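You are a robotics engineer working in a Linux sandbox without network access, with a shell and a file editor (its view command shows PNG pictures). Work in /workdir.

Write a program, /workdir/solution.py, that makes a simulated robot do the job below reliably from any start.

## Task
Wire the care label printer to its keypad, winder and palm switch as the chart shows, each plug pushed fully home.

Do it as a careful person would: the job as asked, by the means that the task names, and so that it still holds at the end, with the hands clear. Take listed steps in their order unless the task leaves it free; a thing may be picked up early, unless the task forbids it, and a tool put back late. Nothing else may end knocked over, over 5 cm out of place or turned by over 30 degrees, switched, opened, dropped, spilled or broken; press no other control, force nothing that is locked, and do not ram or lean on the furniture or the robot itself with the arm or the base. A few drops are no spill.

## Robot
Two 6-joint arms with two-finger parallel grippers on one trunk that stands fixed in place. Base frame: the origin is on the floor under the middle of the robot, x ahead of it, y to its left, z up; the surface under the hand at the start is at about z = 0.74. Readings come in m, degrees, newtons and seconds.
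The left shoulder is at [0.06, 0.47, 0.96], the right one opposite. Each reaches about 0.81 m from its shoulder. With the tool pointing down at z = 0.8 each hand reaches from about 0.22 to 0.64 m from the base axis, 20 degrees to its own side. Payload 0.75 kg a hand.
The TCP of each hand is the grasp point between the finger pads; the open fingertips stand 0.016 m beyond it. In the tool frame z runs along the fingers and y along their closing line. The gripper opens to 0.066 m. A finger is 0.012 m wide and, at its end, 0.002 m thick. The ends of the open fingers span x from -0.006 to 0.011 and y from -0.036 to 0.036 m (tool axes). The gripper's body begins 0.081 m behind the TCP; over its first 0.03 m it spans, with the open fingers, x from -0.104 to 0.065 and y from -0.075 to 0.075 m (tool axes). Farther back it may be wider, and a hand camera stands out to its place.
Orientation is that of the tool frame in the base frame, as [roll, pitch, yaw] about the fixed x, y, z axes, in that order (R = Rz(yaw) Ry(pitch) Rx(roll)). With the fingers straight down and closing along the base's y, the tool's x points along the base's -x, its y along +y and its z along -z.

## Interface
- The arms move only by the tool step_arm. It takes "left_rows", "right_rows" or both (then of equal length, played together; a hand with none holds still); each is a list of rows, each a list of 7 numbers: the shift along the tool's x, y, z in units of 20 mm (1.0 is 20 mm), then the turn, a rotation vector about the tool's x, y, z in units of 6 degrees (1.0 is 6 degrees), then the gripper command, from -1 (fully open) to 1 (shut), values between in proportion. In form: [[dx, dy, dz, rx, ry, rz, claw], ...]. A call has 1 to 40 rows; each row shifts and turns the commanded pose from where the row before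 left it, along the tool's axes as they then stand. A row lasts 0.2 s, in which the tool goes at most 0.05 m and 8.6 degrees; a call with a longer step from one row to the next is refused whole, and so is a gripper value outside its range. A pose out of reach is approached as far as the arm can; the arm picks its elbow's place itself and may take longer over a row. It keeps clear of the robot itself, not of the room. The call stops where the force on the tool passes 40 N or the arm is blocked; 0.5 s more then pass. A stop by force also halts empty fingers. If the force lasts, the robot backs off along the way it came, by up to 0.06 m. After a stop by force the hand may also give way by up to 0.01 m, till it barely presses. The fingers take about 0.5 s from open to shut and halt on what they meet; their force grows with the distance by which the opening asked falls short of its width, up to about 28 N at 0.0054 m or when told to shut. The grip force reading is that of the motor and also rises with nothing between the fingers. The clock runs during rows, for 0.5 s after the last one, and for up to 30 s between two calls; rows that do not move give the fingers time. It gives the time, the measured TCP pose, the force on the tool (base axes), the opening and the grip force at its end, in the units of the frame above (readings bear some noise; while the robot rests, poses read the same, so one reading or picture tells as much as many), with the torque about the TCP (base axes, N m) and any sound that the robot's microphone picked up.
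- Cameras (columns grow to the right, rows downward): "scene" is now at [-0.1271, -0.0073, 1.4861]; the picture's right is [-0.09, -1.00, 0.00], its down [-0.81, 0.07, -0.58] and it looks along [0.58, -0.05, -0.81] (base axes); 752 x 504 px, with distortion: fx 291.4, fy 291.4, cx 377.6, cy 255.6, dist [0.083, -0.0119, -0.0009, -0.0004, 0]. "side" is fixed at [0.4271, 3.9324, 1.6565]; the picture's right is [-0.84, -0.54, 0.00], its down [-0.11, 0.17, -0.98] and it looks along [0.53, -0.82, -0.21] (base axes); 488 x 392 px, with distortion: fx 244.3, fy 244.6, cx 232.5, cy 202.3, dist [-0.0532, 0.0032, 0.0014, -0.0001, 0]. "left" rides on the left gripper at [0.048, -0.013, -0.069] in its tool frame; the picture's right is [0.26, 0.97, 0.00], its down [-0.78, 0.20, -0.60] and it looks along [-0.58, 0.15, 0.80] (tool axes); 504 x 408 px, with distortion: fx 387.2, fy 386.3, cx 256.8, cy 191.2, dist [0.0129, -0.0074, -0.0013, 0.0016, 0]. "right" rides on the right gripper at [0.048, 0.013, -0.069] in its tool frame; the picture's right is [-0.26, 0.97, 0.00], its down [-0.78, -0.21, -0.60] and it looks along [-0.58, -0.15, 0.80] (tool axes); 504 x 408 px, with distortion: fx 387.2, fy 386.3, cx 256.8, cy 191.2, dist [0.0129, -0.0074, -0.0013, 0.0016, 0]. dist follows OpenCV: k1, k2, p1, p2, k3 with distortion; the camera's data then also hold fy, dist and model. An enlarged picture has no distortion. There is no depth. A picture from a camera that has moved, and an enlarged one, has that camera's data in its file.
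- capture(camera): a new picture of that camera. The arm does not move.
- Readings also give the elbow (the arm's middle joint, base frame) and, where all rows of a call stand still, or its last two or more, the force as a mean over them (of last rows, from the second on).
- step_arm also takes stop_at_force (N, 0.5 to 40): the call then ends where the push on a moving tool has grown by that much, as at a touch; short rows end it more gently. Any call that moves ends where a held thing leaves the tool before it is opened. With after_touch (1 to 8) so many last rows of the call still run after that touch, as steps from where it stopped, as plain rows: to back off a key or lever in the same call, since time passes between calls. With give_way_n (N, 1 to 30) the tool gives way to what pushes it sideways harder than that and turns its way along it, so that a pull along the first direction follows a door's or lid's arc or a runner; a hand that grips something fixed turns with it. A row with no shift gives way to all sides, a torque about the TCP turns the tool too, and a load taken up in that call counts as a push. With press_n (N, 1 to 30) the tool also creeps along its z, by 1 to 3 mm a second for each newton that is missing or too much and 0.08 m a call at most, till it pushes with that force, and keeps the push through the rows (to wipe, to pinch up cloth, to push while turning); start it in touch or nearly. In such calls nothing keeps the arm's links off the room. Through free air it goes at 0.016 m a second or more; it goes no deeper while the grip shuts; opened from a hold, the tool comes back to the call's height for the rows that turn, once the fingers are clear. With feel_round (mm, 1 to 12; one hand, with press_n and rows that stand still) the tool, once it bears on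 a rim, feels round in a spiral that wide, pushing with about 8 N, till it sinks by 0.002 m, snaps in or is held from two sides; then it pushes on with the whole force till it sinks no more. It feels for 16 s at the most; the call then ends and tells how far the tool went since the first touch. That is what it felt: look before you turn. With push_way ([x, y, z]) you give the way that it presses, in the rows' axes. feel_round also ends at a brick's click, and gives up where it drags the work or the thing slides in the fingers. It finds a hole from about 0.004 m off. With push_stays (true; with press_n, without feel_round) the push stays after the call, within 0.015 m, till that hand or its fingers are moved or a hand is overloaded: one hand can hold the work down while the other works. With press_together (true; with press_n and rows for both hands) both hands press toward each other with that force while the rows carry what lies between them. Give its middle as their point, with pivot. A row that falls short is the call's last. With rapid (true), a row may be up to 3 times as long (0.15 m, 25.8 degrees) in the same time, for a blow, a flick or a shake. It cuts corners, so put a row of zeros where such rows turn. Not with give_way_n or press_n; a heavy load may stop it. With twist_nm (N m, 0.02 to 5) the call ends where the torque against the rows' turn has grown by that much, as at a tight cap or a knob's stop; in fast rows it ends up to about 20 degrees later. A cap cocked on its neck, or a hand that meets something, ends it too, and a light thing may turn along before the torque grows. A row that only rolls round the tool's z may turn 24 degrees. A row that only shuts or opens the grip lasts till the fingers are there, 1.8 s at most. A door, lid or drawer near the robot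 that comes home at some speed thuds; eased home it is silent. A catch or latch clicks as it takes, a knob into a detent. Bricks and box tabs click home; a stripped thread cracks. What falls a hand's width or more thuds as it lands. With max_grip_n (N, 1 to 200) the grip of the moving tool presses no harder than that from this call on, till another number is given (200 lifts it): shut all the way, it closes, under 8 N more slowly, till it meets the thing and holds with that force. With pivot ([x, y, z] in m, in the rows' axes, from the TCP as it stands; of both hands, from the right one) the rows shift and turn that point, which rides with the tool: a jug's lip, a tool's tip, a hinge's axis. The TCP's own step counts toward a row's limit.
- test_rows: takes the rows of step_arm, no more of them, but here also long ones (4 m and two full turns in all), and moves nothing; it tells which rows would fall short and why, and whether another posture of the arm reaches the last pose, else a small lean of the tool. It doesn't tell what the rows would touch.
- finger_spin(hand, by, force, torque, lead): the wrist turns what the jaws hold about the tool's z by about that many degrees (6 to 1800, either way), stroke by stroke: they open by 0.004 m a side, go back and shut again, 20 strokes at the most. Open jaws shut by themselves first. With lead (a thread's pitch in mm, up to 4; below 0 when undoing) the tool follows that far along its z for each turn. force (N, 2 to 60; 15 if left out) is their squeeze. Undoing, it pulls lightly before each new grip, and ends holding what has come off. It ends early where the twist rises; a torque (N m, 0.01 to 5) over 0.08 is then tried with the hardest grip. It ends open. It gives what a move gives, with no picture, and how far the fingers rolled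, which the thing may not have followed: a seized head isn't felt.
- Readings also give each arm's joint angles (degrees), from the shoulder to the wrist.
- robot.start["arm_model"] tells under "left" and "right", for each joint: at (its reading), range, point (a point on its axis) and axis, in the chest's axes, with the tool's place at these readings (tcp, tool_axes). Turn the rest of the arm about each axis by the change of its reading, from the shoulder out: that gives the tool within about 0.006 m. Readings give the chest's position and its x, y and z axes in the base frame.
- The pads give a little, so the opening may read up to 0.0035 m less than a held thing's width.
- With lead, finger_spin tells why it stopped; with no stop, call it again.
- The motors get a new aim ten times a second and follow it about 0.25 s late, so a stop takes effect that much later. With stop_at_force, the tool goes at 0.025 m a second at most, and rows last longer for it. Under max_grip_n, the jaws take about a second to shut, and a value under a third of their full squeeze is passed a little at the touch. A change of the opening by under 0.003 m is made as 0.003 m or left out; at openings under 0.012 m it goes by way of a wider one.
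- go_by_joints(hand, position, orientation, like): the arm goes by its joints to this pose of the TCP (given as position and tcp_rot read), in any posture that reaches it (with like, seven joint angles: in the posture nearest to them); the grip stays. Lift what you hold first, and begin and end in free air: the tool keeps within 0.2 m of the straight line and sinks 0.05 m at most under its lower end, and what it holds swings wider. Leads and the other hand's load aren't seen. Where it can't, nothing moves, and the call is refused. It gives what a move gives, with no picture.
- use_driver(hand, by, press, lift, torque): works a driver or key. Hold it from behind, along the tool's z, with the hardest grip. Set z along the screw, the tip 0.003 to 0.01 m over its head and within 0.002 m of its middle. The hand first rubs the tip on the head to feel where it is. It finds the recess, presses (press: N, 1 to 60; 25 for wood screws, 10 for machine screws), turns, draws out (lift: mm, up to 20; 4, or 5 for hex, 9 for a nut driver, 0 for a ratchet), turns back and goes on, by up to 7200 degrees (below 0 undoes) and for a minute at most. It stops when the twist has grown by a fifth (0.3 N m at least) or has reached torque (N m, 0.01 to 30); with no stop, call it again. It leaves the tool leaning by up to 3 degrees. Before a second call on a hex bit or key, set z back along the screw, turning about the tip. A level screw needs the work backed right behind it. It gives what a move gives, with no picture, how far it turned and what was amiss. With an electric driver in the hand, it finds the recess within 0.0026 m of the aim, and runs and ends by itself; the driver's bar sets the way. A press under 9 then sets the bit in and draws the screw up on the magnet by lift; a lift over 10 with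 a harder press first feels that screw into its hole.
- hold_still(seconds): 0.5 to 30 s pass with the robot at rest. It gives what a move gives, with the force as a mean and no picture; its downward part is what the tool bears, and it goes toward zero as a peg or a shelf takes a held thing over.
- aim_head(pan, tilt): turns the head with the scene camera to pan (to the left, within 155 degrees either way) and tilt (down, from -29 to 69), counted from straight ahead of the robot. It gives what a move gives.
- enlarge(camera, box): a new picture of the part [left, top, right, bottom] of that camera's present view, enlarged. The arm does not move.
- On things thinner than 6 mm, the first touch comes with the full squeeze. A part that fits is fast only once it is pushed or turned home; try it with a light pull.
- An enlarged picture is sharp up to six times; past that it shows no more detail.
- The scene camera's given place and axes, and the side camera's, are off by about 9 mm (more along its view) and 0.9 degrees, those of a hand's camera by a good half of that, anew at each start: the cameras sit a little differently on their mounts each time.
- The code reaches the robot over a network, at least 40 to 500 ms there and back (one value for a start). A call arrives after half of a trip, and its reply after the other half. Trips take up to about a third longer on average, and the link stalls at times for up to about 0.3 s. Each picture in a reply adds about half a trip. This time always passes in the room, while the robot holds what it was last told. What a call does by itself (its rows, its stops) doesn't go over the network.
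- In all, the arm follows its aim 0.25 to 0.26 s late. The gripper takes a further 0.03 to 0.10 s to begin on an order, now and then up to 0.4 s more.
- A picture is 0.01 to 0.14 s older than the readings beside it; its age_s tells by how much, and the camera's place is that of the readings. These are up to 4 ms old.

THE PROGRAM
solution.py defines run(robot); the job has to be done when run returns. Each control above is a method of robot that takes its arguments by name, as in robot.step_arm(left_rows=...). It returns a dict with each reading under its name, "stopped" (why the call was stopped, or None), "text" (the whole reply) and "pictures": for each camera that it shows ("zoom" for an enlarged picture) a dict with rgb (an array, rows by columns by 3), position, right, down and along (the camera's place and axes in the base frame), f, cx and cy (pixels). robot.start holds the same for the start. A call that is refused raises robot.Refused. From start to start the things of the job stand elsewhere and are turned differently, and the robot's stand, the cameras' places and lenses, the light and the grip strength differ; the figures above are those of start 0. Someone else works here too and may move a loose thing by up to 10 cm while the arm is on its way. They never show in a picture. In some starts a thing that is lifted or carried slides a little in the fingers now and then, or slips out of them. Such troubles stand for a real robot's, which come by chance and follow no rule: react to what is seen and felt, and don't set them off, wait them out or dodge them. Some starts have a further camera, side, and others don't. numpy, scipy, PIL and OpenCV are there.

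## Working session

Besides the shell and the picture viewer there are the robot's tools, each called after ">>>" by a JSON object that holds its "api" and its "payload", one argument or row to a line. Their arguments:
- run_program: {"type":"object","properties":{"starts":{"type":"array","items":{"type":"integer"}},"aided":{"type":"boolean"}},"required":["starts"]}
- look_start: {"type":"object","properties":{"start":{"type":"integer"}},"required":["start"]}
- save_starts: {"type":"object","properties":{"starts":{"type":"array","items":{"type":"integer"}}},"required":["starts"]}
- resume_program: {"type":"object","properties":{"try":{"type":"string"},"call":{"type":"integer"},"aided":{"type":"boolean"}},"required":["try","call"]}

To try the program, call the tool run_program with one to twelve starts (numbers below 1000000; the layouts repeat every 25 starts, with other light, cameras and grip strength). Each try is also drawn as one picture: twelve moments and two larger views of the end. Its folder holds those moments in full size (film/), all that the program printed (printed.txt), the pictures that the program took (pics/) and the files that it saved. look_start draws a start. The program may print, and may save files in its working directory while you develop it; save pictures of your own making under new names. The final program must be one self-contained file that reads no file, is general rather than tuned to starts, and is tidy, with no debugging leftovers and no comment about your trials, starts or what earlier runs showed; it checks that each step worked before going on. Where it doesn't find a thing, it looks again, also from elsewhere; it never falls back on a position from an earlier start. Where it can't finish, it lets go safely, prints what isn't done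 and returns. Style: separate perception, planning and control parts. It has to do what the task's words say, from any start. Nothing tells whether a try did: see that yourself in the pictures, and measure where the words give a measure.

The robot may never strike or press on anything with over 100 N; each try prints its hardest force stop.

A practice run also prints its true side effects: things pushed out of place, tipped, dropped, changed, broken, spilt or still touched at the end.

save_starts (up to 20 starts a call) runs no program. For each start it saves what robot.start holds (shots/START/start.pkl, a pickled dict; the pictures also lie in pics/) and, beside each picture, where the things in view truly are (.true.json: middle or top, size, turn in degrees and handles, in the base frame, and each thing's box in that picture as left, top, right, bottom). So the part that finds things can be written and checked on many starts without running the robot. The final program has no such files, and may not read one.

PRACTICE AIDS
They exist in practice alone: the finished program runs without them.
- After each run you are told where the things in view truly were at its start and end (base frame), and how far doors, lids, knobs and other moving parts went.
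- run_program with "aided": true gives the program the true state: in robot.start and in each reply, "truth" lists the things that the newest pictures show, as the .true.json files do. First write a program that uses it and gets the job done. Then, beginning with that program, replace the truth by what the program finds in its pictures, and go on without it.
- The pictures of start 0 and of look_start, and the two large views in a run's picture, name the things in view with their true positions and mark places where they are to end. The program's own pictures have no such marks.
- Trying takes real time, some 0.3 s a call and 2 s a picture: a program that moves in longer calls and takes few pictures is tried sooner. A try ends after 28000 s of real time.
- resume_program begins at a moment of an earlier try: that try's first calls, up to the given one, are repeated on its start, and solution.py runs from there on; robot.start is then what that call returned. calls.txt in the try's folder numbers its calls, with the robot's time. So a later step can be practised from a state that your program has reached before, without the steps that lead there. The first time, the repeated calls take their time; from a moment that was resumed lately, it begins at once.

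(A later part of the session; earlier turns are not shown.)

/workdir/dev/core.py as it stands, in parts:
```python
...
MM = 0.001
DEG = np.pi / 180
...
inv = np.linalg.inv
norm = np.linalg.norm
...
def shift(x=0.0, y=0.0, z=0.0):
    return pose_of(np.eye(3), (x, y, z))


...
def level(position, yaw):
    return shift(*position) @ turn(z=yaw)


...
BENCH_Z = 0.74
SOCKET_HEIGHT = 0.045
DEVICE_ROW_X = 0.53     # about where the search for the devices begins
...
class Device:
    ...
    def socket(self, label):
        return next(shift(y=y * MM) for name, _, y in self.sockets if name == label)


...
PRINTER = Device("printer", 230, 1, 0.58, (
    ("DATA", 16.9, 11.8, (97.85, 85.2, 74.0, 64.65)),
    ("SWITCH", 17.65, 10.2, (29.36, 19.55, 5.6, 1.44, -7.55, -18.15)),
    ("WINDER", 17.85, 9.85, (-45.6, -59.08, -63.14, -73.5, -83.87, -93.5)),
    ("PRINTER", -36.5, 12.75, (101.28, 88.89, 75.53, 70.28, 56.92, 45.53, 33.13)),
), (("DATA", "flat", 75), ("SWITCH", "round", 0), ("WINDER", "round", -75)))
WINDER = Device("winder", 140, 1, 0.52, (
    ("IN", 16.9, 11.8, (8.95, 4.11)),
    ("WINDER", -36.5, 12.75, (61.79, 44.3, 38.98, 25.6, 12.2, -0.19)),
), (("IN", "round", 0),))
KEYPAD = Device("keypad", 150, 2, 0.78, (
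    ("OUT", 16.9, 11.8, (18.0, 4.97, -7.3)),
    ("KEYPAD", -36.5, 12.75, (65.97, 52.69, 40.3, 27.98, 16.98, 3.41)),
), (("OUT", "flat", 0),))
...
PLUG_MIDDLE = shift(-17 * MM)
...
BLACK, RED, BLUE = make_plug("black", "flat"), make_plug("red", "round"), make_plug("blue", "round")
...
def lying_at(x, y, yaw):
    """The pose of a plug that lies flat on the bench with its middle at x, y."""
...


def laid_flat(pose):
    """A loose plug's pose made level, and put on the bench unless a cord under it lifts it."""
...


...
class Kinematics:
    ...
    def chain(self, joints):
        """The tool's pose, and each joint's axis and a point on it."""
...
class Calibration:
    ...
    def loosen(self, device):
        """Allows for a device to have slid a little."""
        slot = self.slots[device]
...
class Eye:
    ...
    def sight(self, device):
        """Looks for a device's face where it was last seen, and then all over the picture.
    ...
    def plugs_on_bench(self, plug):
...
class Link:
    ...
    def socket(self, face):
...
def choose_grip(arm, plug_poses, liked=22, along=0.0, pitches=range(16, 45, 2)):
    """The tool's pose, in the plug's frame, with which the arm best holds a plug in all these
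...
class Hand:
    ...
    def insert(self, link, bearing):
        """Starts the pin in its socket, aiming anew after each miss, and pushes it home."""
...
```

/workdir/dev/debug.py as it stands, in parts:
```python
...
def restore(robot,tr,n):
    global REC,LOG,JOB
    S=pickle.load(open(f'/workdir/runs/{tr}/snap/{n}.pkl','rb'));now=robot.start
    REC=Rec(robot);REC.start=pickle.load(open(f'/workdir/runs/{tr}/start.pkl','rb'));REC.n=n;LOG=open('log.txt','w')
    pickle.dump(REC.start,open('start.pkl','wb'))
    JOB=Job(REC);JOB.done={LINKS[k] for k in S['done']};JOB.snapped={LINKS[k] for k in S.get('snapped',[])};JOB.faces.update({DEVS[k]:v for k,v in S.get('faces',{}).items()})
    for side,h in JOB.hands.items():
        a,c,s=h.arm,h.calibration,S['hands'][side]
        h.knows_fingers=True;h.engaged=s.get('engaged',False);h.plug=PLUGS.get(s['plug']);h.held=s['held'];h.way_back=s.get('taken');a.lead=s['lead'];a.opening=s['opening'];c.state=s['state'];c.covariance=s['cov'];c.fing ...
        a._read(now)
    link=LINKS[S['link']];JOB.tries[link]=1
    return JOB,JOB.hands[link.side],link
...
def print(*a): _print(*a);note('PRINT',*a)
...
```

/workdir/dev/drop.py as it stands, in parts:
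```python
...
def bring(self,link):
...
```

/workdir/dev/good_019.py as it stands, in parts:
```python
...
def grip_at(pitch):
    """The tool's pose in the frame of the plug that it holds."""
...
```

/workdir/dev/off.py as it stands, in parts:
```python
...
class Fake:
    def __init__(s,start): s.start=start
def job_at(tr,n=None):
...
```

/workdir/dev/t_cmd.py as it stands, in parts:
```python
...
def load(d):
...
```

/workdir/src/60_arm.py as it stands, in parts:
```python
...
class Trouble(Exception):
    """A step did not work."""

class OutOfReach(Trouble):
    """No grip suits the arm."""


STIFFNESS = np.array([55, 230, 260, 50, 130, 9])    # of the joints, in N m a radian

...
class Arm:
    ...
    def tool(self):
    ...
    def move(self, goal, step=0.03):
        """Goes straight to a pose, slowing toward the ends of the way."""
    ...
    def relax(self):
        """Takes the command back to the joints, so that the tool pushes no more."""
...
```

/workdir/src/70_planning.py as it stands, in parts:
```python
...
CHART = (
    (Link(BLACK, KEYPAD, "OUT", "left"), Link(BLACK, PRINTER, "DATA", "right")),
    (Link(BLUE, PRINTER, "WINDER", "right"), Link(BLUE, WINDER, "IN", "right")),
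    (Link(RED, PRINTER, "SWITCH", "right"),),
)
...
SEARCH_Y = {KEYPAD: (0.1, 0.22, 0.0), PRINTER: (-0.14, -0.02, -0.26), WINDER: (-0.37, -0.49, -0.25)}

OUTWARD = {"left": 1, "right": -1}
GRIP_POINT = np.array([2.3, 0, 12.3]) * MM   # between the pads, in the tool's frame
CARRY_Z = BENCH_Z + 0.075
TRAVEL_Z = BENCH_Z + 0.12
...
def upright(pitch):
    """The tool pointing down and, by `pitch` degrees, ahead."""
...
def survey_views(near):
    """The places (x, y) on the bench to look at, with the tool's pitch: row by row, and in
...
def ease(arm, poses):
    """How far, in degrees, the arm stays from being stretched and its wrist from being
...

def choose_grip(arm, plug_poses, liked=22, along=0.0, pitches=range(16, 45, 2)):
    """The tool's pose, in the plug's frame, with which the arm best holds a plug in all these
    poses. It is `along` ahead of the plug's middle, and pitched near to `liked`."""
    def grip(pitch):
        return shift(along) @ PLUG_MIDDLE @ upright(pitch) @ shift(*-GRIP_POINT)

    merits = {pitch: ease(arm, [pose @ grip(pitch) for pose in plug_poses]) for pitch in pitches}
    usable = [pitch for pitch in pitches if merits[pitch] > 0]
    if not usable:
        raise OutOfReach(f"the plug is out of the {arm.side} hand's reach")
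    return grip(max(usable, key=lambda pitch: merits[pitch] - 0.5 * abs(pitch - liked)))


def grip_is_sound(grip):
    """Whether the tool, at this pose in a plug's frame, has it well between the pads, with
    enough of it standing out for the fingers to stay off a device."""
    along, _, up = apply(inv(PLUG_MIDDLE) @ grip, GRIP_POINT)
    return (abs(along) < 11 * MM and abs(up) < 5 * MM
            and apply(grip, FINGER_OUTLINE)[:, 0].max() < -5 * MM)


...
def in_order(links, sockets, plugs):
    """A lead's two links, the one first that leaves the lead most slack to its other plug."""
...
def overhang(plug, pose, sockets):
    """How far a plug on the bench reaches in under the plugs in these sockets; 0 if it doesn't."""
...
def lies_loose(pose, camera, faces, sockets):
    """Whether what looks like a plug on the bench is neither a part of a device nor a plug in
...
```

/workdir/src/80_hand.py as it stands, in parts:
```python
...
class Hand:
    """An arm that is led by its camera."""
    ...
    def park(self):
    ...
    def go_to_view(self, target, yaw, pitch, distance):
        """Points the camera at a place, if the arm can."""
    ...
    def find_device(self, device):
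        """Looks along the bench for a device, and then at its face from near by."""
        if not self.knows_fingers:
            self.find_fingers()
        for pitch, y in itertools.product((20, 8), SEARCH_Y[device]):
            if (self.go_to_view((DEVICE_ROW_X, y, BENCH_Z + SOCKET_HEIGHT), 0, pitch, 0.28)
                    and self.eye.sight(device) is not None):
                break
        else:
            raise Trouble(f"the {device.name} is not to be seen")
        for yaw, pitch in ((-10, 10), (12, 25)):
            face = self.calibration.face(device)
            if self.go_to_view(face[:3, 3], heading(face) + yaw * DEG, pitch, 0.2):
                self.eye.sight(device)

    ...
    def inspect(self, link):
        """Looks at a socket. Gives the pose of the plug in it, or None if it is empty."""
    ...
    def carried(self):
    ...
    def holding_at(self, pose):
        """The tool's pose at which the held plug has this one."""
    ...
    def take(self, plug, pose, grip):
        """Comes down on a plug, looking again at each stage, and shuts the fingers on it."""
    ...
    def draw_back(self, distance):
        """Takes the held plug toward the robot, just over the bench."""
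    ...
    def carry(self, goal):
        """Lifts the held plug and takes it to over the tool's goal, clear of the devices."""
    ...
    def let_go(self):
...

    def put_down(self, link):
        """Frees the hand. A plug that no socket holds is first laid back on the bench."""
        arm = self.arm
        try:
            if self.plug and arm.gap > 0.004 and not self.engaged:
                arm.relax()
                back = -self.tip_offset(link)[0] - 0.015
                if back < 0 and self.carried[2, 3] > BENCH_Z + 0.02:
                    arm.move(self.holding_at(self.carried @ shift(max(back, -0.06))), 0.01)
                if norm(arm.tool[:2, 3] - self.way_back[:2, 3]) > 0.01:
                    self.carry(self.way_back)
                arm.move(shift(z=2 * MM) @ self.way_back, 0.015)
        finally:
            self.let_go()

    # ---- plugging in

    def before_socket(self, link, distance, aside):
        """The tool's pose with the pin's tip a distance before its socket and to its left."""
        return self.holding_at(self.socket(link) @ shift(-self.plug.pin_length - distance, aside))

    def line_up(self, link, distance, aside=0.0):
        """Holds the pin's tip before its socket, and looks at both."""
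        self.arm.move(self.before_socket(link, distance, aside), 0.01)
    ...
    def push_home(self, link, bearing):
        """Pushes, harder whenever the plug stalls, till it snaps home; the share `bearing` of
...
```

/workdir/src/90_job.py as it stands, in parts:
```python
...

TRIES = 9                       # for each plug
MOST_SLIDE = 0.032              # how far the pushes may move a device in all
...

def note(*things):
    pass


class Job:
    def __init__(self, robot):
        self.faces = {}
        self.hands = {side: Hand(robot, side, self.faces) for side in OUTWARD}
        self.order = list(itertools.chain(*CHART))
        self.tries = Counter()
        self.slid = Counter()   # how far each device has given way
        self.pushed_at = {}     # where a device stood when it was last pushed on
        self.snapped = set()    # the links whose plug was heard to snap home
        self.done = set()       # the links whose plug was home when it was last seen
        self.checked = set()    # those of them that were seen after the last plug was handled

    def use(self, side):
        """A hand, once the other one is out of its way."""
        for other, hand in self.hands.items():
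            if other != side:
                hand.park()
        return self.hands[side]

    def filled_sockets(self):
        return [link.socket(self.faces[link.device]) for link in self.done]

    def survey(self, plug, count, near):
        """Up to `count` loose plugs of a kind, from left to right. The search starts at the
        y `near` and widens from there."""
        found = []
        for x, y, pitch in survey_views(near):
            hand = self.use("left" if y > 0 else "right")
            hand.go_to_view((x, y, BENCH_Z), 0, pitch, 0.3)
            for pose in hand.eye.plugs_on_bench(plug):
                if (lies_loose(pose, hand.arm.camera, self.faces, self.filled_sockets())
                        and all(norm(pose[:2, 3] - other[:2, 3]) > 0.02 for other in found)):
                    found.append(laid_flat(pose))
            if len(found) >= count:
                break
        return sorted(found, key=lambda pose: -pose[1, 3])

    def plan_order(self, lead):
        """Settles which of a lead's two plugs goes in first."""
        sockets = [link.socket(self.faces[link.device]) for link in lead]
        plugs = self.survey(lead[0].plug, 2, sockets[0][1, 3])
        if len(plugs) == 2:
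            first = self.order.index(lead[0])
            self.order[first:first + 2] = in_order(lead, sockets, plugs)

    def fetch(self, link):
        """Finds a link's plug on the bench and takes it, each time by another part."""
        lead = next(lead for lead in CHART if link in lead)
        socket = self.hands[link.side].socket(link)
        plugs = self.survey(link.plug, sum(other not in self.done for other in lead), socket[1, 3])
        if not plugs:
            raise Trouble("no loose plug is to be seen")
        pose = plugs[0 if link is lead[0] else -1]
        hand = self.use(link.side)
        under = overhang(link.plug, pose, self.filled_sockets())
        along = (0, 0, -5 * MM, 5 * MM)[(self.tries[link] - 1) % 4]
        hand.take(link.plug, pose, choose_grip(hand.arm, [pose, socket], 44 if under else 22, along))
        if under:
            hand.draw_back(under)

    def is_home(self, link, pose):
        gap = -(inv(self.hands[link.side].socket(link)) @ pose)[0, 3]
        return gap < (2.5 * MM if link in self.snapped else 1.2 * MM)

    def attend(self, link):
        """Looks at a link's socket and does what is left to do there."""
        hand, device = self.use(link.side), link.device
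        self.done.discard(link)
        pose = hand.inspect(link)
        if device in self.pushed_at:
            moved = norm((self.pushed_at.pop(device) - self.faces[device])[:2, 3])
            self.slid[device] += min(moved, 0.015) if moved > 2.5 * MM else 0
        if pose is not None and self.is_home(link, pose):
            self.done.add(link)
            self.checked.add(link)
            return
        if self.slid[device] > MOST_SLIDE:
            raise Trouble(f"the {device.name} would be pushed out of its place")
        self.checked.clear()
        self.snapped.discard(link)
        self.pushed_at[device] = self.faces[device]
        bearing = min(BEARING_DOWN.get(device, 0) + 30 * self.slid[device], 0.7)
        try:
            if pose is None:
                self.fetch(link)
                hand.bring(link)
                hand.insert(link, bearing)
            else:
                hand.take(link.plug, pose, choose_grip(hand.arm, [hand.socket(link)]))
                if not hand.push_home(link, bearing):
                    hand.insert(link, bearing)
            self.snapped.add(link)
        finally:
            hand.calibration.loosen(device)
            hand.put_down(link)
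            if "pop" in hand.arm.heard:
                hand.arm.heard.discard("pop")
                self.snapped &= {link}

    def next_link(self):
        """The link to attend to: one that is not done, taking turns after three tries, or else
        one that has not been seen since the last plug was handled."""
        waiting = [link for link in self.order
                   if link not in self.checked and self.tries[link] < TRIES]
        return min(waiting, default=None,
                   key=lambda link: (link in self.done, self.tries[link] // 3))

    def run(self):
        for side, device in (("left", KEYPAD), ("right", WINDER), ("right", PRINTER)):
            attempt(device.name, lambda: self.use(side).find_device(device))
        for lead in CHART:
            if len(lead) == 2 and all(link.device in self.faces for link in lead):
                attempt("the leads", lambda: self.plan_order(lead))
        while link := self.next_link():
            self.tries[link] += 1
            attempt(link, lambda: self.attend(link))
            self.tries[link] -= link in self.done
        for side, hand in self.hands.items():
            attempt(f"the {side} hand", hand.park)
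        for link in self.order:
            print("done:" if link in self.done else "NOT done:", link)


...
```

```bash
cd /workdir && cat > dev/t_reach.py <<'E'
import sys;sys.path.insert(0,'/workdir/dev')
from off import *
J=job_at(sys.argv[1])
for link,X,Y in ((LINKS[0],(.55,.58,.61,.64),(.14,.12,.10,.08,.06,.04)),(LINKS[1],(.55,.58,.61,.64),(-.09,-.11,-.13,-.15))):
  print(link,Y)
  for x in X:
    row=''
    for yaw in (-30,-15,0,15,22,30):
        row+=f' | {yaw}: '
        for y in Y:
            so=link.socket(level((x,y,.785),yaw*DEG)@shift(-.06));c=''
            for s,h in J.hands.items():
                try:
                    g=choose_grip(h.arm,[so]);c+=s[0]+str(int(round(np.degrees(np.arcsin(g[0,2])))))
                except Trouble: pass
            row+=(c or '.').ljust(7 if link is LINKS[0] else 4)[:7]
    print(x,row)
E
python dev/t_reach.py 030_start31 | cut -c1-330
```

```text
black plug in OUT of the keypad (0.14, 0.12, 0.1, 0.08, 0.06, 0.04)
0.55  | -30: l22    l22    l22    l22    l22    l22     | -15: l22    l22    l22    l22    l22    l22     | 0: l22    l22    l22    l22    l22    l22r38  | 15: l22    l22    l22r44 l22r42 l22r40 l26r30  | 22: l22    l22r44 l22r44 l22r42 l26r32 l30r24  | 30: l22r44 l22r44 l22r44 l26r34 r26    r22    
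0.58  | -30: l22    l22    l22    l22    l22    l22     | -15: l22    l22    l22    l22    l22    l22     | 0: l22    l22    l22    l22    l22    l22     | 15: l22    l22    l22    l24r44 l28r42 l32r40  | 22: l22    l22    l24r44 l26r44 l30r42 r32     | 30: l22    l24r44 l26r44 r44    r34    r28    
0.61  | -30: l22    l22    l22    l22    l22    l22     | -15: l22    l22    l22    l22    l22    l22     | 0: l22    l22    l22    l22    l24    l32     | 15: l22    l22    l28    l30    l34r44 l44r44  | 22: l22    l26    l28    l32r44 r44    r44     | 30: l26    l28    r44    r44    r44    r36    
0.64  | -30: l22    l22    l22    l22    l22    l24     | -15: l22    l22    l22    l22    l24    l28     | 0: l22    l22    l22    l28    l36    l40     | 15: l24    l30    l34    l38    .      r44     | 22: l28    l32    l38    .      r44    r44     | 30: l32    .      .      r44    r44    r44    
black plug in DATA of the printer (-0.09, -0.11, -0.13, -0.15)
0.55  | -30: l26 l30 l38 l44  | -15: l26r38l34r30l42r26l44r22 | 0: l34r22l38r22l44r22r22  | 15: r22 r22 r22 r22  | 22: r22 r22 r22 r22  | 30: r22 r22 r22 r22 
0.58  | -30: l34 l40 l44 l44  | -15: l36 l42r38l44r32l44r28 | 0: l38r34l44r24r22 r22  | 15: r22 r22 r22 r22  | 22: r22 r22 r22 r22  | 30: r22 r22 r22 r22 
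0.61  | -30: l44 l44 l44 .    | -15: l44 l44 l44r42r36  | 0: l44r38r36 r26 r22  | 15: r22 r22 r22 r22  | 22: r22 r22 r22 r22  | 30: r22 r22 r22 r22 
0.64  | -30: l44 l44 .   .    | -15: l44 .   .   .    | 0: r44 r40 r38 r30  | 15: r30 r24 r22 r22  | 22: r24 r22 r22 r22  | 30: r22 r22 r22 r22 
```

```bash
cd /workdir && python - <<'E'
def sub(p,a,b):
    s=open(p).read();assert s.count(a)==1,(p,a,s.count(a));open(p,'w').write(s.replace(a,b))
def between(p,a,b,new):
    s=open(p).read();i=s.index(a);j=s.index(b,i) if b else len(s);open(p,'w').write(s[:i]+new+s[j:])
sub('src/60_arm.py','''

class OutOfReach(Trouble):
    """No grip suits the arm."""
''','')
between('src/70_planning.py','def choose_grip(','def grip_is_sound','''def grip_at(pitch, along=0.0):
    """The tool's pose in a plug's frame, with the pads `along` ahead of the plug's middle."""
    return shift(along) @ PLUG_MIDDLE @ upright(pitch) @ shift(*-GRIP_POINT)


def usable_pitches(arm, plug_poses, along=0.0):
    """The pitches of grip with which an arm can hold a plug in all these poses, and how easily."""
    merits = {pitch: ease(arm, [pose @ grip_at(pitch, along) for pose in plug_poses])
              for pitch in range(16, 45, 2)}
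    return {pitch: merit for pitch, merit in merits.items() if merit > 0}


def choose_grip(arm, plug_poses, liked=22, along=0.0):
    """The grip that suits the arm in all these poses of a plug, pitched near to `liked`."""
    merits = usable_pitches(arm, plug_poses, along)
    if not merits:
        raise Trouble(f"the plug is out of the {arm.side} hand's reach")
    return grip_at(max(merits, key=lambda pitch: merits[pitch] - 0.5 * abs(pitch - liked)), along)


def passing_place(side, others):
    """A plug's pose on the bench that both hands reach, the one on this side with ease, and
    that is clear of some other plugs."""
    places = [lying_at(x, 0.02 * OUTWARD[side], 0) for x in (0.37, 0.42, 0.3)]
    return max(places, key=lambda place: min([0.06] + [norm((place - o)[:2, 3]) for o in others]))


''')
sub('src/70_planning.py','''OUTWARD = {"left": 1, "right": -1}
''','''OUTWARD = {"left": 1, "right": -1}
OTHER = {"left": "right", "right": "left"}
''')
between('src/80_hand.py','    def put_down(','    # ---- plugging in','''    def put_down(self):
        """Frees the hand. A plug that no socket holds is first laid on the bench."""
        arm = self.arm
        try:
            if self.plug and arm.gap > 0.004 and not self.engaged:
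                arm.relax()
                if abs(self.carried[2, 3] - BENCH_Z - SOCKET_HEIGHT) < 0.012:
                    arm.move(self.holding_at(self.carried @ shift(-0.02)), 0.01)
                if norm(arm.tool[:2, 3] - self.way_back[:2, 3]) > 0.01:
                    self.carry(self.way_back)
                arm.move(shift(z=2 * MM) @ self.way_back, 0.015)
        finally:
            self.let_go()

''')
between('src/80_hand.py','        for pitch, y in itertools.product((20, 8)','        else:','''        for pitch, y in itertools.product((20, 8, 32), SEARCH_Y[device]):
            if (self.go_to_view((DEVICE_ROW_X, y, BENCH_Z + SOCKET_HEIGHT), 0, pitch, 0.28)
                    and self.eye.sight(device) is not None):
                break
''')
between('src/90_job.py','TRIES = 9','def note(','''VISITS = 10                     # to each socket, at the most
MOST_SLIDE = 0.032              # how far the pushes may move a device in all
BEARING_DOWN = {KEYPAD: 0.25}   # this share of the push, downward, keeps a light device in place


''')
between('src/90_job.py','class Job:',None,'''class Job:
    def __init__(self, robot):
        self.mishaps = Trouble, robot.Refused
        self.faces = {}
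        self.hands = {side: Hand(robot, side, self.faces) for side in OUTWARD}
        self.order = list(itertools.chain(*CHART))
        self.visits = Counter()
        self.slid = Counter()   # how far each device has given way
        self.pushed_at = {}     # where a device stood when it was last pushed on
        self.snapped = set()    # the links whose plug was heard to snap home
        self.done = set()       # the links whose plug was home when it was last seen
        self.checked = set()    # those of them that were seen after the last plug was handled

    def attempt(self, subject, step, *arguments):
        try:
            step(*arguments)
        except self.mishaps as trouble:
            print(f"{subject}: {trouble}")

    def socket(self, link):
        return link.socket(self.faces[link.device])

    def filled_sockets(self):
        return [self.socket(link) for link in self.done | self.snapped]

    def use(self, side):
        """A hand, once the other one is out of its way."""
        self.hands[OTHER[side]].park()
        return self.hands[side]

    def side_for(self, link):
        """The link's own side, unless only the other hand reaches its socket."""
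        able = [side for side in (link.side, OTHER[link.side]) if link.device in self.faces
                and usable_pitches(self.hands[side].arm, [self.socket(link)])]
        return able[0] if able else link.side

    # ---- loose plugs

    def survey(self, plug, count, near):
        """Up to `count` loose plugs of a kind, from left to right. The search starts at the
        y `near` and widens from there."""
        found = []
        for x, y, pitch in survey_views(near):
            hand = self.use("left" if y > 0 else "right")
            hand.go_to_view((x, y, BENCH_Z), 0, pitch, 0.3)
            for pose in hand.eye.plugs_on_bench(plug):
                if (lies_loose(pose, hand.arm.camera, self.faces, self.filled_sockets())
                        and all(norm(pose[:2, 3] - other[:2, 3]) > 0.02 for other in found)):
                    found.append(laid_flat(pose))
            if len(found) >= count:
                break
        return sorted(found, key=lambda pose: -pose[1, 3])

    def plan_order(self, lead):
        """Settles which of a lead's two plugs goes in first."""
        sockets = [self.socket(link) for link in lead]
        plugs = self.survey(lead[0].plug, 2, sockets[0][1, 3])
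        if len(plugs) == 2:
            first = self.order.index(lead[0])
            self.order[first:first + 2] = in_order(lead, sockets, plugs)

    def locate(self, link):
        """The pose of a link's plug on the bench, and that of its lead's other plug if loose."""
        lead = next(lead for lead in CHART if link in lead)
        loose = set(lead) - self.done - self.snapped
        plugs = self.survey(link.plug, len(loose), self.socket(link)[1, 3])
        if not plugs:
            raise Trouble("no loose plug is to be seen")
        return plugs.pop(0 if link is lead[0] else -1), plugs

    def pass_over(self, plug, pose, side, others):
        """The other hand lays a plug where the hand on this side reaches it."""
        helper, place = self.use(OTHER[side]), passing_place(side, others)
        grip = choose_grip(helper.arm, [pose, place])
        try:
            helper.take(plug, pose, grip)
            helper.way_back = place @ grip
        finally:
            helper.put_down()

    def fetch(self, link, side):
        """Finds a link's plug on the bench and takes it, by another part if that went wrong."""
        arm, socket = self.hands[side].arm, self.socket(link)
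        along = (0, 0, -5 * MM, 5 * MM)[(self.visits[link] - 1) % 4]
        pose, others = self.locate(link)
        if not usable_pitches(arm, [pose, socket], along):
            self.pass_over(link.plug, pose, side, others)
            pose, _ = self.locate(link)
        under = overhang(link.plug, pose, self.filled_sockets())
        hand = self.use(side)
        hand.take(link.plug, pose, choose_grip(arm, [pose, socket], 44 if under else 22, along))
        if under:
            hand.draw_back(under)

    # ---- sockets

    def check(self, link, hand):
        """Sees whether a link's plug is home. Gives its pose if it is in the socket at all."""
        device = link.device
        self.done.discard(link)
        pose = hand.inspect(link)
        if device in self.pushed_at:
            moved = norm((self.pushed_at.pop(device) - self.faces[device])[:2, 3])
            self.slid[device] += min(moved, 0.015) if moved > 2.5 * MM else 0
        gap = np.inf if pose is None else -(inv(hand.socket(link)) @ pose)[0, 3]
        if gap < (2.5 * MM if link in self.snapped else 1.2 * MM):
            self.done.add(link)
            self.checked.add(link)
        else:
            self.snapped.discard(link)
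        return pose

    def plug_in(self, link, hand, pose):
        """Pushes a link's plug home, from the bench or from its pose part way in the socket."""
        device = link.device
        if self.slid[device] > MOST_SLIDE:
            raise Trouble(f"the {device.name} would be pushed out of its place")
        self.checked.clear()
        self.pushed_at[device] = self.faces[device]
        bearing = min(BEARING_DOWN.get(device, 0) + 30 * self.slid[device], 0.7)
        try:
            if pose is None:
                self.fetch(link, hand.arm.side)
                hand.bring(link)
                hand.insert(link, bearing)
            else:
                hand.take(link.plug, pose, choose_grip(hand.arm, [hand.socket(link)]))
                if not hand.push_home(link, bearing):
                    hand.insert(link, bearing)
            self.snapped.add(link)
        finally:
            hand.calibration.loosen(device)
            hand.put_down()
            if "pop" in hand.arm.heard:
                hand.arm.heard.discard("pop")
                self.snapped &= {link}

    def visit(self, link):
        """Looks at a link's socket, does what is left to do there and looks again."""
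        self.visits[link] += 1
        hand = self.use(self.side_for(link))
        pose = self.check(link, hand)
        if link not in self.done:
            self.plug_in(link, hand, pose)
            self.check(link, hand)

    def next_link(self):
        """The link to visit: one that is not done, taking turns after three visits, or else
        one that has not been seen since the last plug was handled."""
        waiting = [link for link in self.order
                   if link not in self.checked and self.visits[link] < VISITS]
        return min(waiting, default=None,
                   key=lambda link: (link in self.done, self.visits[link] // 3))

    def run(self):
        for side, device in (("left", KEYPAD), ("right", WINDER), ("right", PRINTER)):
            self.attempt(device.name, lambda: self.use(side).find_device(device))
        for lead in CHART:
            if len(lead) == 2 and all(link.device in self.faces for link in lead):
                self.attempt(f"{lead[0].plug.colour} lead", self.plan_order, lead)
        while link := self.next_link():
            self.attempt(link, self.visit, link)
        for side, hand in self.hands.items():
            self.attempt(f"{side} hand", hand.park)
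        for link in self.order:
            print("done:" if link in self.done else "NOT done:", link)


def run(robot):
    Job(robot).run()
''')
sub('dev/debug.py','JOB.tries[link]=1','JOB.visits[link]=1')
sub('dev/off.py','s.start=start','s.start=start;s.Refused=Trouble')
E
cat > dev/swap.py <<'E'
# ---- development only: the other hand takes the black links wherever it can
def side_for(self,link):
    for side in (OTHER[link.side],link.side):
        if link.plug is BLACK and usable_pitches(self.hands[side].arm,[self.socket(link)]): note('SIDE',link,side);return side
    return link.side
Job.side_for=side_for
E
dev/build.sh dev/debug.py dev/swap.py; python -c "import solution"
```

```text
(no output)
```

>>> {"api": "run_program", "payload": {
  "starts": [63,57,54],
  "aided": true
}}

```text
start 63: the program ran to its end; ended at 1416 s after 792 calls; force stops 0; side effects: none; picture: runs/032_start63/film.png
truly, at the start (base frame, m): black lead middle [0.295, 0.026, 0.743]; black plug middle [0.418, 0.064, 0.747], turned -119.0 degrees; black plug middle [0.328, -0.098, 0.747], turned -119.0 degrees; blue lead middle [0.288, -0.266, 0.743]; blue plug middle [0.401, -0.218, 0.747], turned -108.0 degrees; blue plug middle [0.352, -0.371, 0.747], turned -108.0 degrees; red lead middle [0.273, -0.313, 0.743]; red plug middle [0.384, -0.152, 0.747], turned -85.0 degrees; palm switch middle [0.393, -0.478, 0.77], turned -85.0 degrees; label winder middle [0.578, -0.378, 0.807], turned -88.0 degrees; label keypad middle [0.583, 0.099, 0.782], turned -61.0 degrees; care label printer middle [0.566, -0.164, 0.82], turned -98.0 degrees
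truly, at the end (base frame, m): black lead middle [0.348, -0.071, 0.754]; black plug middle [0.362, -0.011, 0.747], turned -86.0 degrees; black plug middle [0.499, -0.079, 0.784], turned -96.0 degrees; blue lead middle [0.409, -0.304, 0.775]; blue plug middle [0.488, -0.229, 0.785], turned -98.0 degrees; blue plug middle [0.511, -0.381, 0.785], turned -88.0 degrees; red lead middle [0.345, -0.297, 0.752]; red plug middle [0.499, -0.154, 0.785], turned -98.0 degrees; palm switch middle [0.393, -0.478, 0.77], turned -85.0 degrees; label winder middle [0.579, -0.378, 0.807], turned -88.0 degrees; care label printer middle [0.566, -0.164, 0.82], turned -98.0 degrees; label keypad middle [0.595, 0.11, 0.782], turned -67.0 degrees
black plug in OUT of the keypad: the plug slips or the keypad gives way
black plug in OUT of the keypad: the plug is out of the left hand's reach
black plug in OUT of the keypad: no loose plug is to be seen
black plug in OUT of the keypad: no loose plug is to be seen
black plug in OUT of the keypad: no loose plug is to be seen
black plug in OUT of the keypad: the left arm stopped in row 2 (left hand): the arm was blocked (hand on something outside); the commanded pose is now the measured one
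black plug in OUT of the keypad: the plug has shifted in the fingers
black plug in OUT of the keypad: the plug slips or the keypad gives way
black plug in OUT of the keypad: the plug slips or the keypad gives way
black plug in OUT of the keypad: the right hand cannot reach a pose
done: black plug in DATA of the printer
NOT done: black plug in OUT of the keypad
done: blue plug in WINDER of the printer
done: blue plug in IN of the winder
done: red plug in SWITCH of the printer

start 57: the program ran to its end; ended at 564 s after 278 calls; force stops 0; side effects: none; picture: runs/032_start57/film.png
truly, at the start (base frame, m): black lead middle [0.358, 0.142, 0.743]; black plug middle [0.48, 0.183, 0.747], turned -118.0 degrees; black plug middle [0.394, 0.019, 0.747], turned -118.0 degrees; blue lead middle [0.364, -0.245, 0.743]; blue plug middle [0.451, -0.158, 0.747], turned -86.0 degrees; blue plug middle [0.462, -0.318, 0.747], turned -86.0 degrees; red lead middle [0.344, -0.266, 0.743]; red plug middle [0.457, -0.107, 0.747], turned -85.0 degrees
truly, at the end (base frame, m): black lead middle [0.452, 0.051, 0.764]; black plug middle [0.552, 0.127, 0.784], turned -87.0 degrees; black plug middle [0.535, -0.031, 0.785], turned -94.0 degrees; blue lead middle [0.41, -0.233, 0.758]; blue plug middle [0.536, -0.181, 0.785], turned -94.0 degrees; blue plug middle [0.462, -0.319, 0.747], turned -96.0 degrees; red lead middle [0.344, -0.266, 0.743]; red plug middle [0.457, -0.107, 0.747], turned -85.0 degrees; palm switch middle [0.461, -0.433, 0.77], turned -85.0 degrees; label winder middle [0.616, -0.352, 0.807], turned -104.0 degrees; care label printer middle [0.609, -0.11, 0.82], turned -94.0 degrees; label keypad middle [0.631, 0.132,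 0.782], turned -86.0 degrees
blue plug in WINDER of the printer: the plug is out of the left hand's reach
blue plug in IN of the winder: the right hand cannot reach a pose
blue plug in IN of the winder: the right hand cannot reach a pose
blue plug in IN of the winder: the right hand cannot reach a pose
red plug in SWITCH of the printer: the right hand cannot reach a pose
red plug in SWITCH of the printer: the right hand cannot reach a pose
red plug in SWITCH of the printer: the right hand cannot reach a pose
blue plug in IN of the winder: the right hand cannot reach a pose
blue plug in IN of the winder: the right hand cannot reach a pose
blue plug in IN of the winder: the right hand cannot reach a pose
red plug in SWITCH of the printer: the right hand cannot reach a pose
red plug in SWITCH of the printer: the right hand cannot reach a pose
red plug in SWITCH of the printer: the right hand cannot reach a pose
blue plug in IN of the winder: the right hand cannot reach a pose
blue plug in IN of the winder: the right hand cannot reach a pose
blue plug in IN of the winder: the right hand cannot reach a pose
red plug in SWITCH of the printer: the right hand cannot reach a pose
red plug in SWITCH of the printer: the right hand cannot reach a pose
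red plug in SWITCH of the printer: the right hand cannot reach a pose
blue plug in IN of the winder: the right hand cannot reach a pose
red plug in SWITCH of the printer: the right hand cannot reach a pose
done: black plug in OUT of the keypad
done: black plug in DATA of the printer
done: blue plug in WINDER of the printer
NOT done: blue plug in IN of the winder
NOT done: red plug in SWITCH of the printer

start 54: the program ran to its end; ended at 567 s after 362 calls; force stops 0; side effects: none; picture: runs/032_start54/film.png
truly, at the start (base frame, m): black lead middle [0.243, -0.046, 0.743]; black plug middle [0.325, 0.053, 0.747], turned -86.0 degrees; black plug middle [0.339, -0.132, 0.747], turned -86.0 degrees; blue lead middle [0.335, -0.261, 0.743]; blue plug middle [0.436, -0.231, 0.747], turned -124.0 degrees; blue plug middle [0.398, -0.376, 0.747], turned -118.0 degrees; red lead middle [0.328, -0.312, 0.743]; red plug middle [0.425, -0.144, 0.747], turned -78.0 degrees; palm switch middle [0.462, -0.467, 0.77], turned -80.0 degrees; label winder middle [0.592, -0.358, 0.807], turned -85.0 degrees; label keypad middle [0.566, 0.074, 0.782], turned -76.0 degrees; care label printer middle [0.56, -0.15, 0.82], turned -90.0 degrees; wiring chart middle [0.766, -0.225, 0.935], turned -90.0 degrees
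truly, at the end (base frame, m): black lead middle [0.392, -0.016, 0.766]; black plug middle [0.49, 0.055, 0.785], turned -76.0 degrees; black plug middle [0.482, -0.075, 0.785], turned -90.0 degrees; blue lead middle [0.415, -0.302, 0.775]; blue plug middle [0.492, -0.225, 0.785], turned -90.0 degrees; blue plug middle [0.524, -0.363, 0.785], turned -85.0 degrees; red lead middle [0.365, -0.304, 0.752]; red plug middle [0.492, -0.15, 0.785], turned -90.0 degrees; palm switch middle [0.462, -0.467, 0.77], turned -80.0 degrees; label winder middle [0.592, -0.358, 0.807], turned -85.0 degrees; care label printer middle [0.56, -0.15, 0.82], turned -90.0 degrees; label keypad middle [0.566, 0.074, 0.782], turned -76.0 degrees
black plug in OUT of the keypad: the plug is not between the open fingers
done: black plug in DATA of the printer
done: black plug in OUT of the keypad
done: blue plug in WINDER of the printer
done: blue plug in IN of the winder
done: red plug in SWITCH of the printer
```

```bash
cd /workdir; python dev/sumlog.py 032 | grep -v '^ INSP' | cut -c1-260 | uniq | head -50; grep SIDE runs/032*/log.txt | cut -d' ' -f1,7,11 | cut -d/ -f2- | tr '\n' ';'; sed -n '/ WINDER of the printer None/,$p' runs/032_start57/log.txt | grep -v "push\|plug [01]" | head -40
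```

```text
== 032_start54
55 DATA: poke(0.6,1.5,0.7) F8.0*@93(8.8,1.,0.9)>8.9 INSP(0.2,-0.1,0.4,p-0.5)
111 OUT: !!the plug is not between the open fingers@135
139 OUT: share0.79@160 share0.8@160 share0.8@163 poke(1.3,0.9,0.3) F8.0*@173(9.9,0.5,1.)>9.8 INSP(0.6,-0.1,0.4,p0.7)
187 WINDER: poke(1.9,-0.2,-0.3) F11.0*@228(30.5,0.9,1.1)>31. INSP(0.4,0.2,0.3,p0.2)
242 IN: poke(2.6,0.4,0.1) F11.0*@281(30.1,0.8,1.4)>31.1 INSP(0.5,0.1,0.4,p0.2)
295 SWITCH: poke(1.8,-0.1,-0.3) F11.0*@331(30.6,0.9,1.1)>31.1 INSP(0.5,0.3,0.4,p-0.)
 ['362', '567.1']
== 032_start57
63 OUT: share0.83@78 share0.81@81 poke(-0.4,-0.4,-1.4) F11.0*@104(8.1,-0.4,0.3)>8.1 INSP(-1.1,0.1,0.4,p-0.8)
118 DATA: share0.75@127 share0.83@131 poke(-0.1,-0.5,-2.9) F2.0@148(-0.1,-0.7,-3.) poke(0.5,-0.1,0.4) F9.5*@162(8.7,-0.4,0.5)>9. INSP(0.4,-0.2,0.3,p-0.4)
176 WINDER: !!the plug is out of the left hand's reach@184
188 WINDER: poke(3.,0.7,0.1) F9.5*@225(29.3,0.5,0.5)>30.3 share0.79@233 INSP(0.9,-0.2,0.,p0.)
238 IN: share0.76@245 share0.81@247 share0.8@251 share0.71@253 share0.7@253 !!the right hand cannot reach a pose@260 !!the right hand cannot reach a pose@260 !!the right hand cannot reach a pose@260 !!the right hand cannot reach a pose@260 !!the right hand can
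 share0.78@276 INSP(1.1,-0.3,0.,p-0.1)
 ['278', '564.2']
== 032_start63
41 DATA: poke(0.3,0.6,-1.4) F11.0*@81(8.7,-0.9,-0.9)>8.9 INSP(-1.5,-0.1,0.4,p-1.1)
97 OUT: share0.57@143 share0.77@143 share0.81@146 share0.79@149 share0.8@149 poke(3.2,-1.2,-0.2) F9.5@157(5.9,-3.3,-5.4) !!the plug slips or the keypad gives way@161
164 OUT: !!the plug is out of the left hand's reach@186
191 OUT: !!no loose plug is to be seen@238
242 WINDER: poke(3.5,0.6,0.8) F9.5*@280(31.1,0.6,0.4)>31.2 INSP(-0.,0.3,0.2,p0.1)
293 IN: poke(3.1,0.5,0.8) F9.5*@330(30.4,-0.1,0.7)>30.8 INSP(0.1,0.1,0.5,p-0.1)
343 SWITCH: poke(3.3,-0.4,0.4) F9.5*@378(31.6,-1.1,0.6)>31.7 INSP(0.1,-0.1,0.2,p0.3)
391 OUT: !!no loose plug is to be seen@438
442 OUT: !!no loose plug is to be seen@489
493 OUT: !stopped stopped in row 2 (left hand):@512 !!the left arm stopped in row 2 (left hand): the arm was blocked (hand on something outside); the commanded pose is now the measured one@520
525 OUT: share0.46@551 !!the plug has shifted in the fingers@561
567 OUT: share0.83@580 share0.57@611 share0.82@611 poke(2.9,-0.7,-0.2) F5.0@621(3.5,-5.8,-2.6) !!the plug slips or the keypad gives way@625
628 OUT: share0.77@681 poke(2.9,-0.5,0.7) F5.0@696(3.,-5.5,-6.7) !!the plug slips or the keypad gives way@700
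703 OUT: share0.81@727 share0.64@756 share0.73@756 !!the right hand cannot reach a pose@771 INSP(-1.,-0.1,0.5,p-0.8)
 ['792', '1416.2']
032_start54/log.txt:51 DATA right;032_start54/log.txt:102 OUT right;032_start54/log.txt:135 OUT right;032_start54/log.txt:340 DATA right;032_start54/log.txt:345 OUT right;032_start57/log.txt:58 OUT left;032_start57/log.txt:112 DATA right;032_start57/log.txt:260 OUT left;032_start57/log.txt:265 DATA right;032_start63/log.txt:37 DATA right;032_start63/log.txt:89 OUT right;032_start63/log.txt:161 OUT right;032_start63/log.txt:186 OUT right;032_start63/log.txt:386 OUT right;032_start63/log.txt:438 OUT right;032_start63/log.txt:489 OUT right;032_start63/log.txt:520 OUT right;032_start63/log.txt:561 OUT right;032_start63/log.txt:625 OUT right;032_start63/log.txt:700 OUT right;032_start63/log.txt:771 DATA right;176 351.8 inspect blue plug in WINDER of the printer None
179 358.4 found 1.0 [ 469.6 -325.2  747.7   -0.2    0.5    2.8]
179 358.4 found 1.0 [ 430.1 -168.4  743.    -0.7    6.1 -176. ]
184 371.2 PRINT blue plug in WINDER of the printer: the plug is out of the left hand's reach
187 377.0 face printer 3 8 [ 0.2 -0.1  0.2 -0.  -0.  -0.1]
188 377.0 inspect blue plug in WINDER of the printer None
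191 383.6 found 1.0 [ 469.5 -325.   747.7   -0.3    0.4    2.8]
191 383.6 found 1.0 [ 463.9 -165.9  743.8    3.6   -0.4    3.4]
207 409.6 face printer 2 5 [-0.2  0.2  0.1  0.1  0.   0. ]
210 412.7 face printer 2 4 [ 0.1 -0.3  0.   0.1 -0.4  0.1]
211 412.7 STATE enter blue plug in WINDER of the printer
212 416.0 settle 0 [-2.7  0.1  0.5 -0.2 -0.2 -0. ]
213 418.6 poke [ 3.   0.7  0.1 -0.2 -0.2 -0.1] [-7.8 -4.8  1.6]
225 449.8     heard: snap
226 452.4 last [30.3  0.6  0.4 -0.2 -0.1  0.4]
232 461.8 face printer 3 7 [ 0.4  0.3  0.1 -0.  -0.1 -0. ]
233 461.8 inspect blue plug in WINDER of the printer [ 0.9 -0.2  0.  -1.   0.  -0.2]
237 469.5 face winder 3 8 [ 0.3 -0.7 -1.1  0.   0.4  0. ]
238 469.5 inspect blue plug in IN of the winder None
241 476.1 found 1.0 [ 438.9 -325.2  743.9   -0.9   -2.6  178.7]
260 517.7 PRINT blue plug in IN of the winder: the right hand cannot reach a pose
260 517.7 PRINT blue plug in IN of the winder: the right hand cannot reach a pose
260 517.7 PRINT blue plug in IN of the winder: the right hand cannot reach a pose
260 517.7 PRINT red plug in SWITCH of the printer: the right hand cannot reach a pose
260 517.7 PRINT red plug in SWITCH of the printer: the right hand cannot reach a pose
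260 517.7 PRINT red plug in SWITCH of the printer: the right hand cannot reach a pose
260 517.7 PRINT blue plug in IN of the winder: the right hand cannot reach a pose
260 517.7 PRINT blue plug in IN of the winder: the right hand cannot reach a pose
260 517.7 PRINT blue plug in IN of the winder: the right hand cannot reach a pose
260 517.7 PRINT red plug in SWITCH of the printer: the right hand cannot reach a pose
260 517.7 PRINT red plug in SWITCH of the printer: the right hand cannot reach a pose
260 517.7 PRINT red plug in SWITCH of the printer: the right hand cannot reach a pose
260 517.7 PRINT blue plug in IN of the winder: the right hand cannot reach a pose
260 517.7 PRINT blue plug in IN of the winder: the right hand cannot reach a pose
260 517.7 PRINT blue plug in IN of the winder: the right hand cannot reach a pose
260 517.7 PRINT red plug in SWITCH of the printer: the right hand cannot reach a pose
260 517.7 PRINT red plug in SWITCH of the printer: the right hand cannot reach a pose
260 517.7 PRINT red plug in SWITCH of the printer: the right hand cannot reach a pose
260 517.7 PRINT blue plug in IN of the winder: the right hand cannot reach a pose
260 517.7 PRINT red plug in SWITCH of the printer: the right hand cannot reach a pose
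```

```bash
cd /workdir && ROT=1 SC=0.5 python dev/mont.py v/a.png 3 runs/032_start57/dbg/{179,191,241,245,251,253}.jpg; python - <<'E'
import pickle,numpy as np
np.set_printoptions(precision=2,suppress=True,linewidth=200)
C=pickle.load(open('/workdir/runs/032_start57/cmds.pkl','rb'))
for c in C:
    if 240<c['n']<262: print(c['n'],c['side'],c['who'],c['q'],c['pose'][:3,3],c['gap'])
S=pickle.load(open('/workdir/runs/032_start57/start.pkl','rb'));print(S['arm_model']['right']['range'])
E
```

```text
242 right ['move', 'travel'] [16.1, 39.4, 0.0, 71.7, 7.8, 89.1, -164.8] [ 0.48 -0.32  0.86] 0.0657
243 right ['move', 'travel'] [16.1, 43.0, 0.0, 74.3, 8.1, 82.7, -165.4] [ 0.48 -0.32  0.81] 0.0657
244 right ['set_gap', 'take'] [16.1, 43.1, 0.0, 74.5, 8.2, 82.4, -165.5] [ 0.48 -0.32  0.81] 0.0337
246 right ['move', 'take'] [16.6, 43.5, 0.0, 80.9, 9.2, 75.0, -163.5] [ 0.46 -0.32  0.78] 0.0337
248 right ['move', 'take'] [16.7, 44.6, 0.0, 82.8, 9.4, 72.2, -164.2] [ 0.46 -0.32  0.76] 0.0337
249 right ['nudge', 'nudge_point'] [17.1, 45.1, 0.0, 83.0, 9.5, 72.0, -164.2] [ 0.46 -0.32  0.76] 0.0337
250 right ['nudge', 'nudge_point'] [16.9, 45.0, 0.0, 82.9, 9.5, 72.1, -164.3] [ 0.46 -0.32  0.76] 0.0337
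252 right ['set_gap', 'take'] [16.9, 44.9, 0.0, 82.7, 9.5, 72.2, -164.1] [ 0.46 -0.32  0.76] 0.0168
254 right ['move', 'carry'] [16.7, 37.5, 0.0, 81.8, 9.0, 80.1, -162.9] [ 0.46 -0.32  0.83] 0.0168
255 right ['relax', 'put_down'] [16.7, 37.4, 0.0, 81.7, 9.0, 80.4, -162.9] [ 0.46 -0.32  0.83] 0.0168
256 right ['move', 'put_down'] [17.0, 44.8, 0.0, 82.9, 9.6, 72.2, -164.3] [ 0.46 -0.32  0.76] 0.0168
257 right ['relax', 'let_go'] [17.0, 44.8, 0.0, 82.8, 9.6, 72.5, -164.3] [ 0.46 -0.32  0.76] 0.0168
258 right ['set_gap', 'let_go'] [17.0, 44.8, 0.0, 82.8, 9.5, 72.4, -164.2] [ 0.46 -0.32  0.76] 0.0337
259 right ['move', 'let_go'] [17.2, 33.6, 0.0, 82.0, 8.9, 84.3, -162.3] [ 0.45 -0.32  0.86] 0.0337
260 right ['set_gap', 'let_go'] [17.2, 33.6, 0.0, 81.4, 8.9, 84.7, -162.3] [ 0.45 -0.32  0.86] 0.0657
261 right ['move', 'travel'] [23.4, -14.0, 0.0, 116.5, 0.2, 72.7, 23.0] [ 0.33 -0.35  1.  ] 0.0657
[[-175.0, 175.0], [-104.0, 70.0], [0.0, 0.0], [2.0, 178.0], [-175.0, 175.0], [-105.0, 126.0], [-175.0, 175.0]]
```

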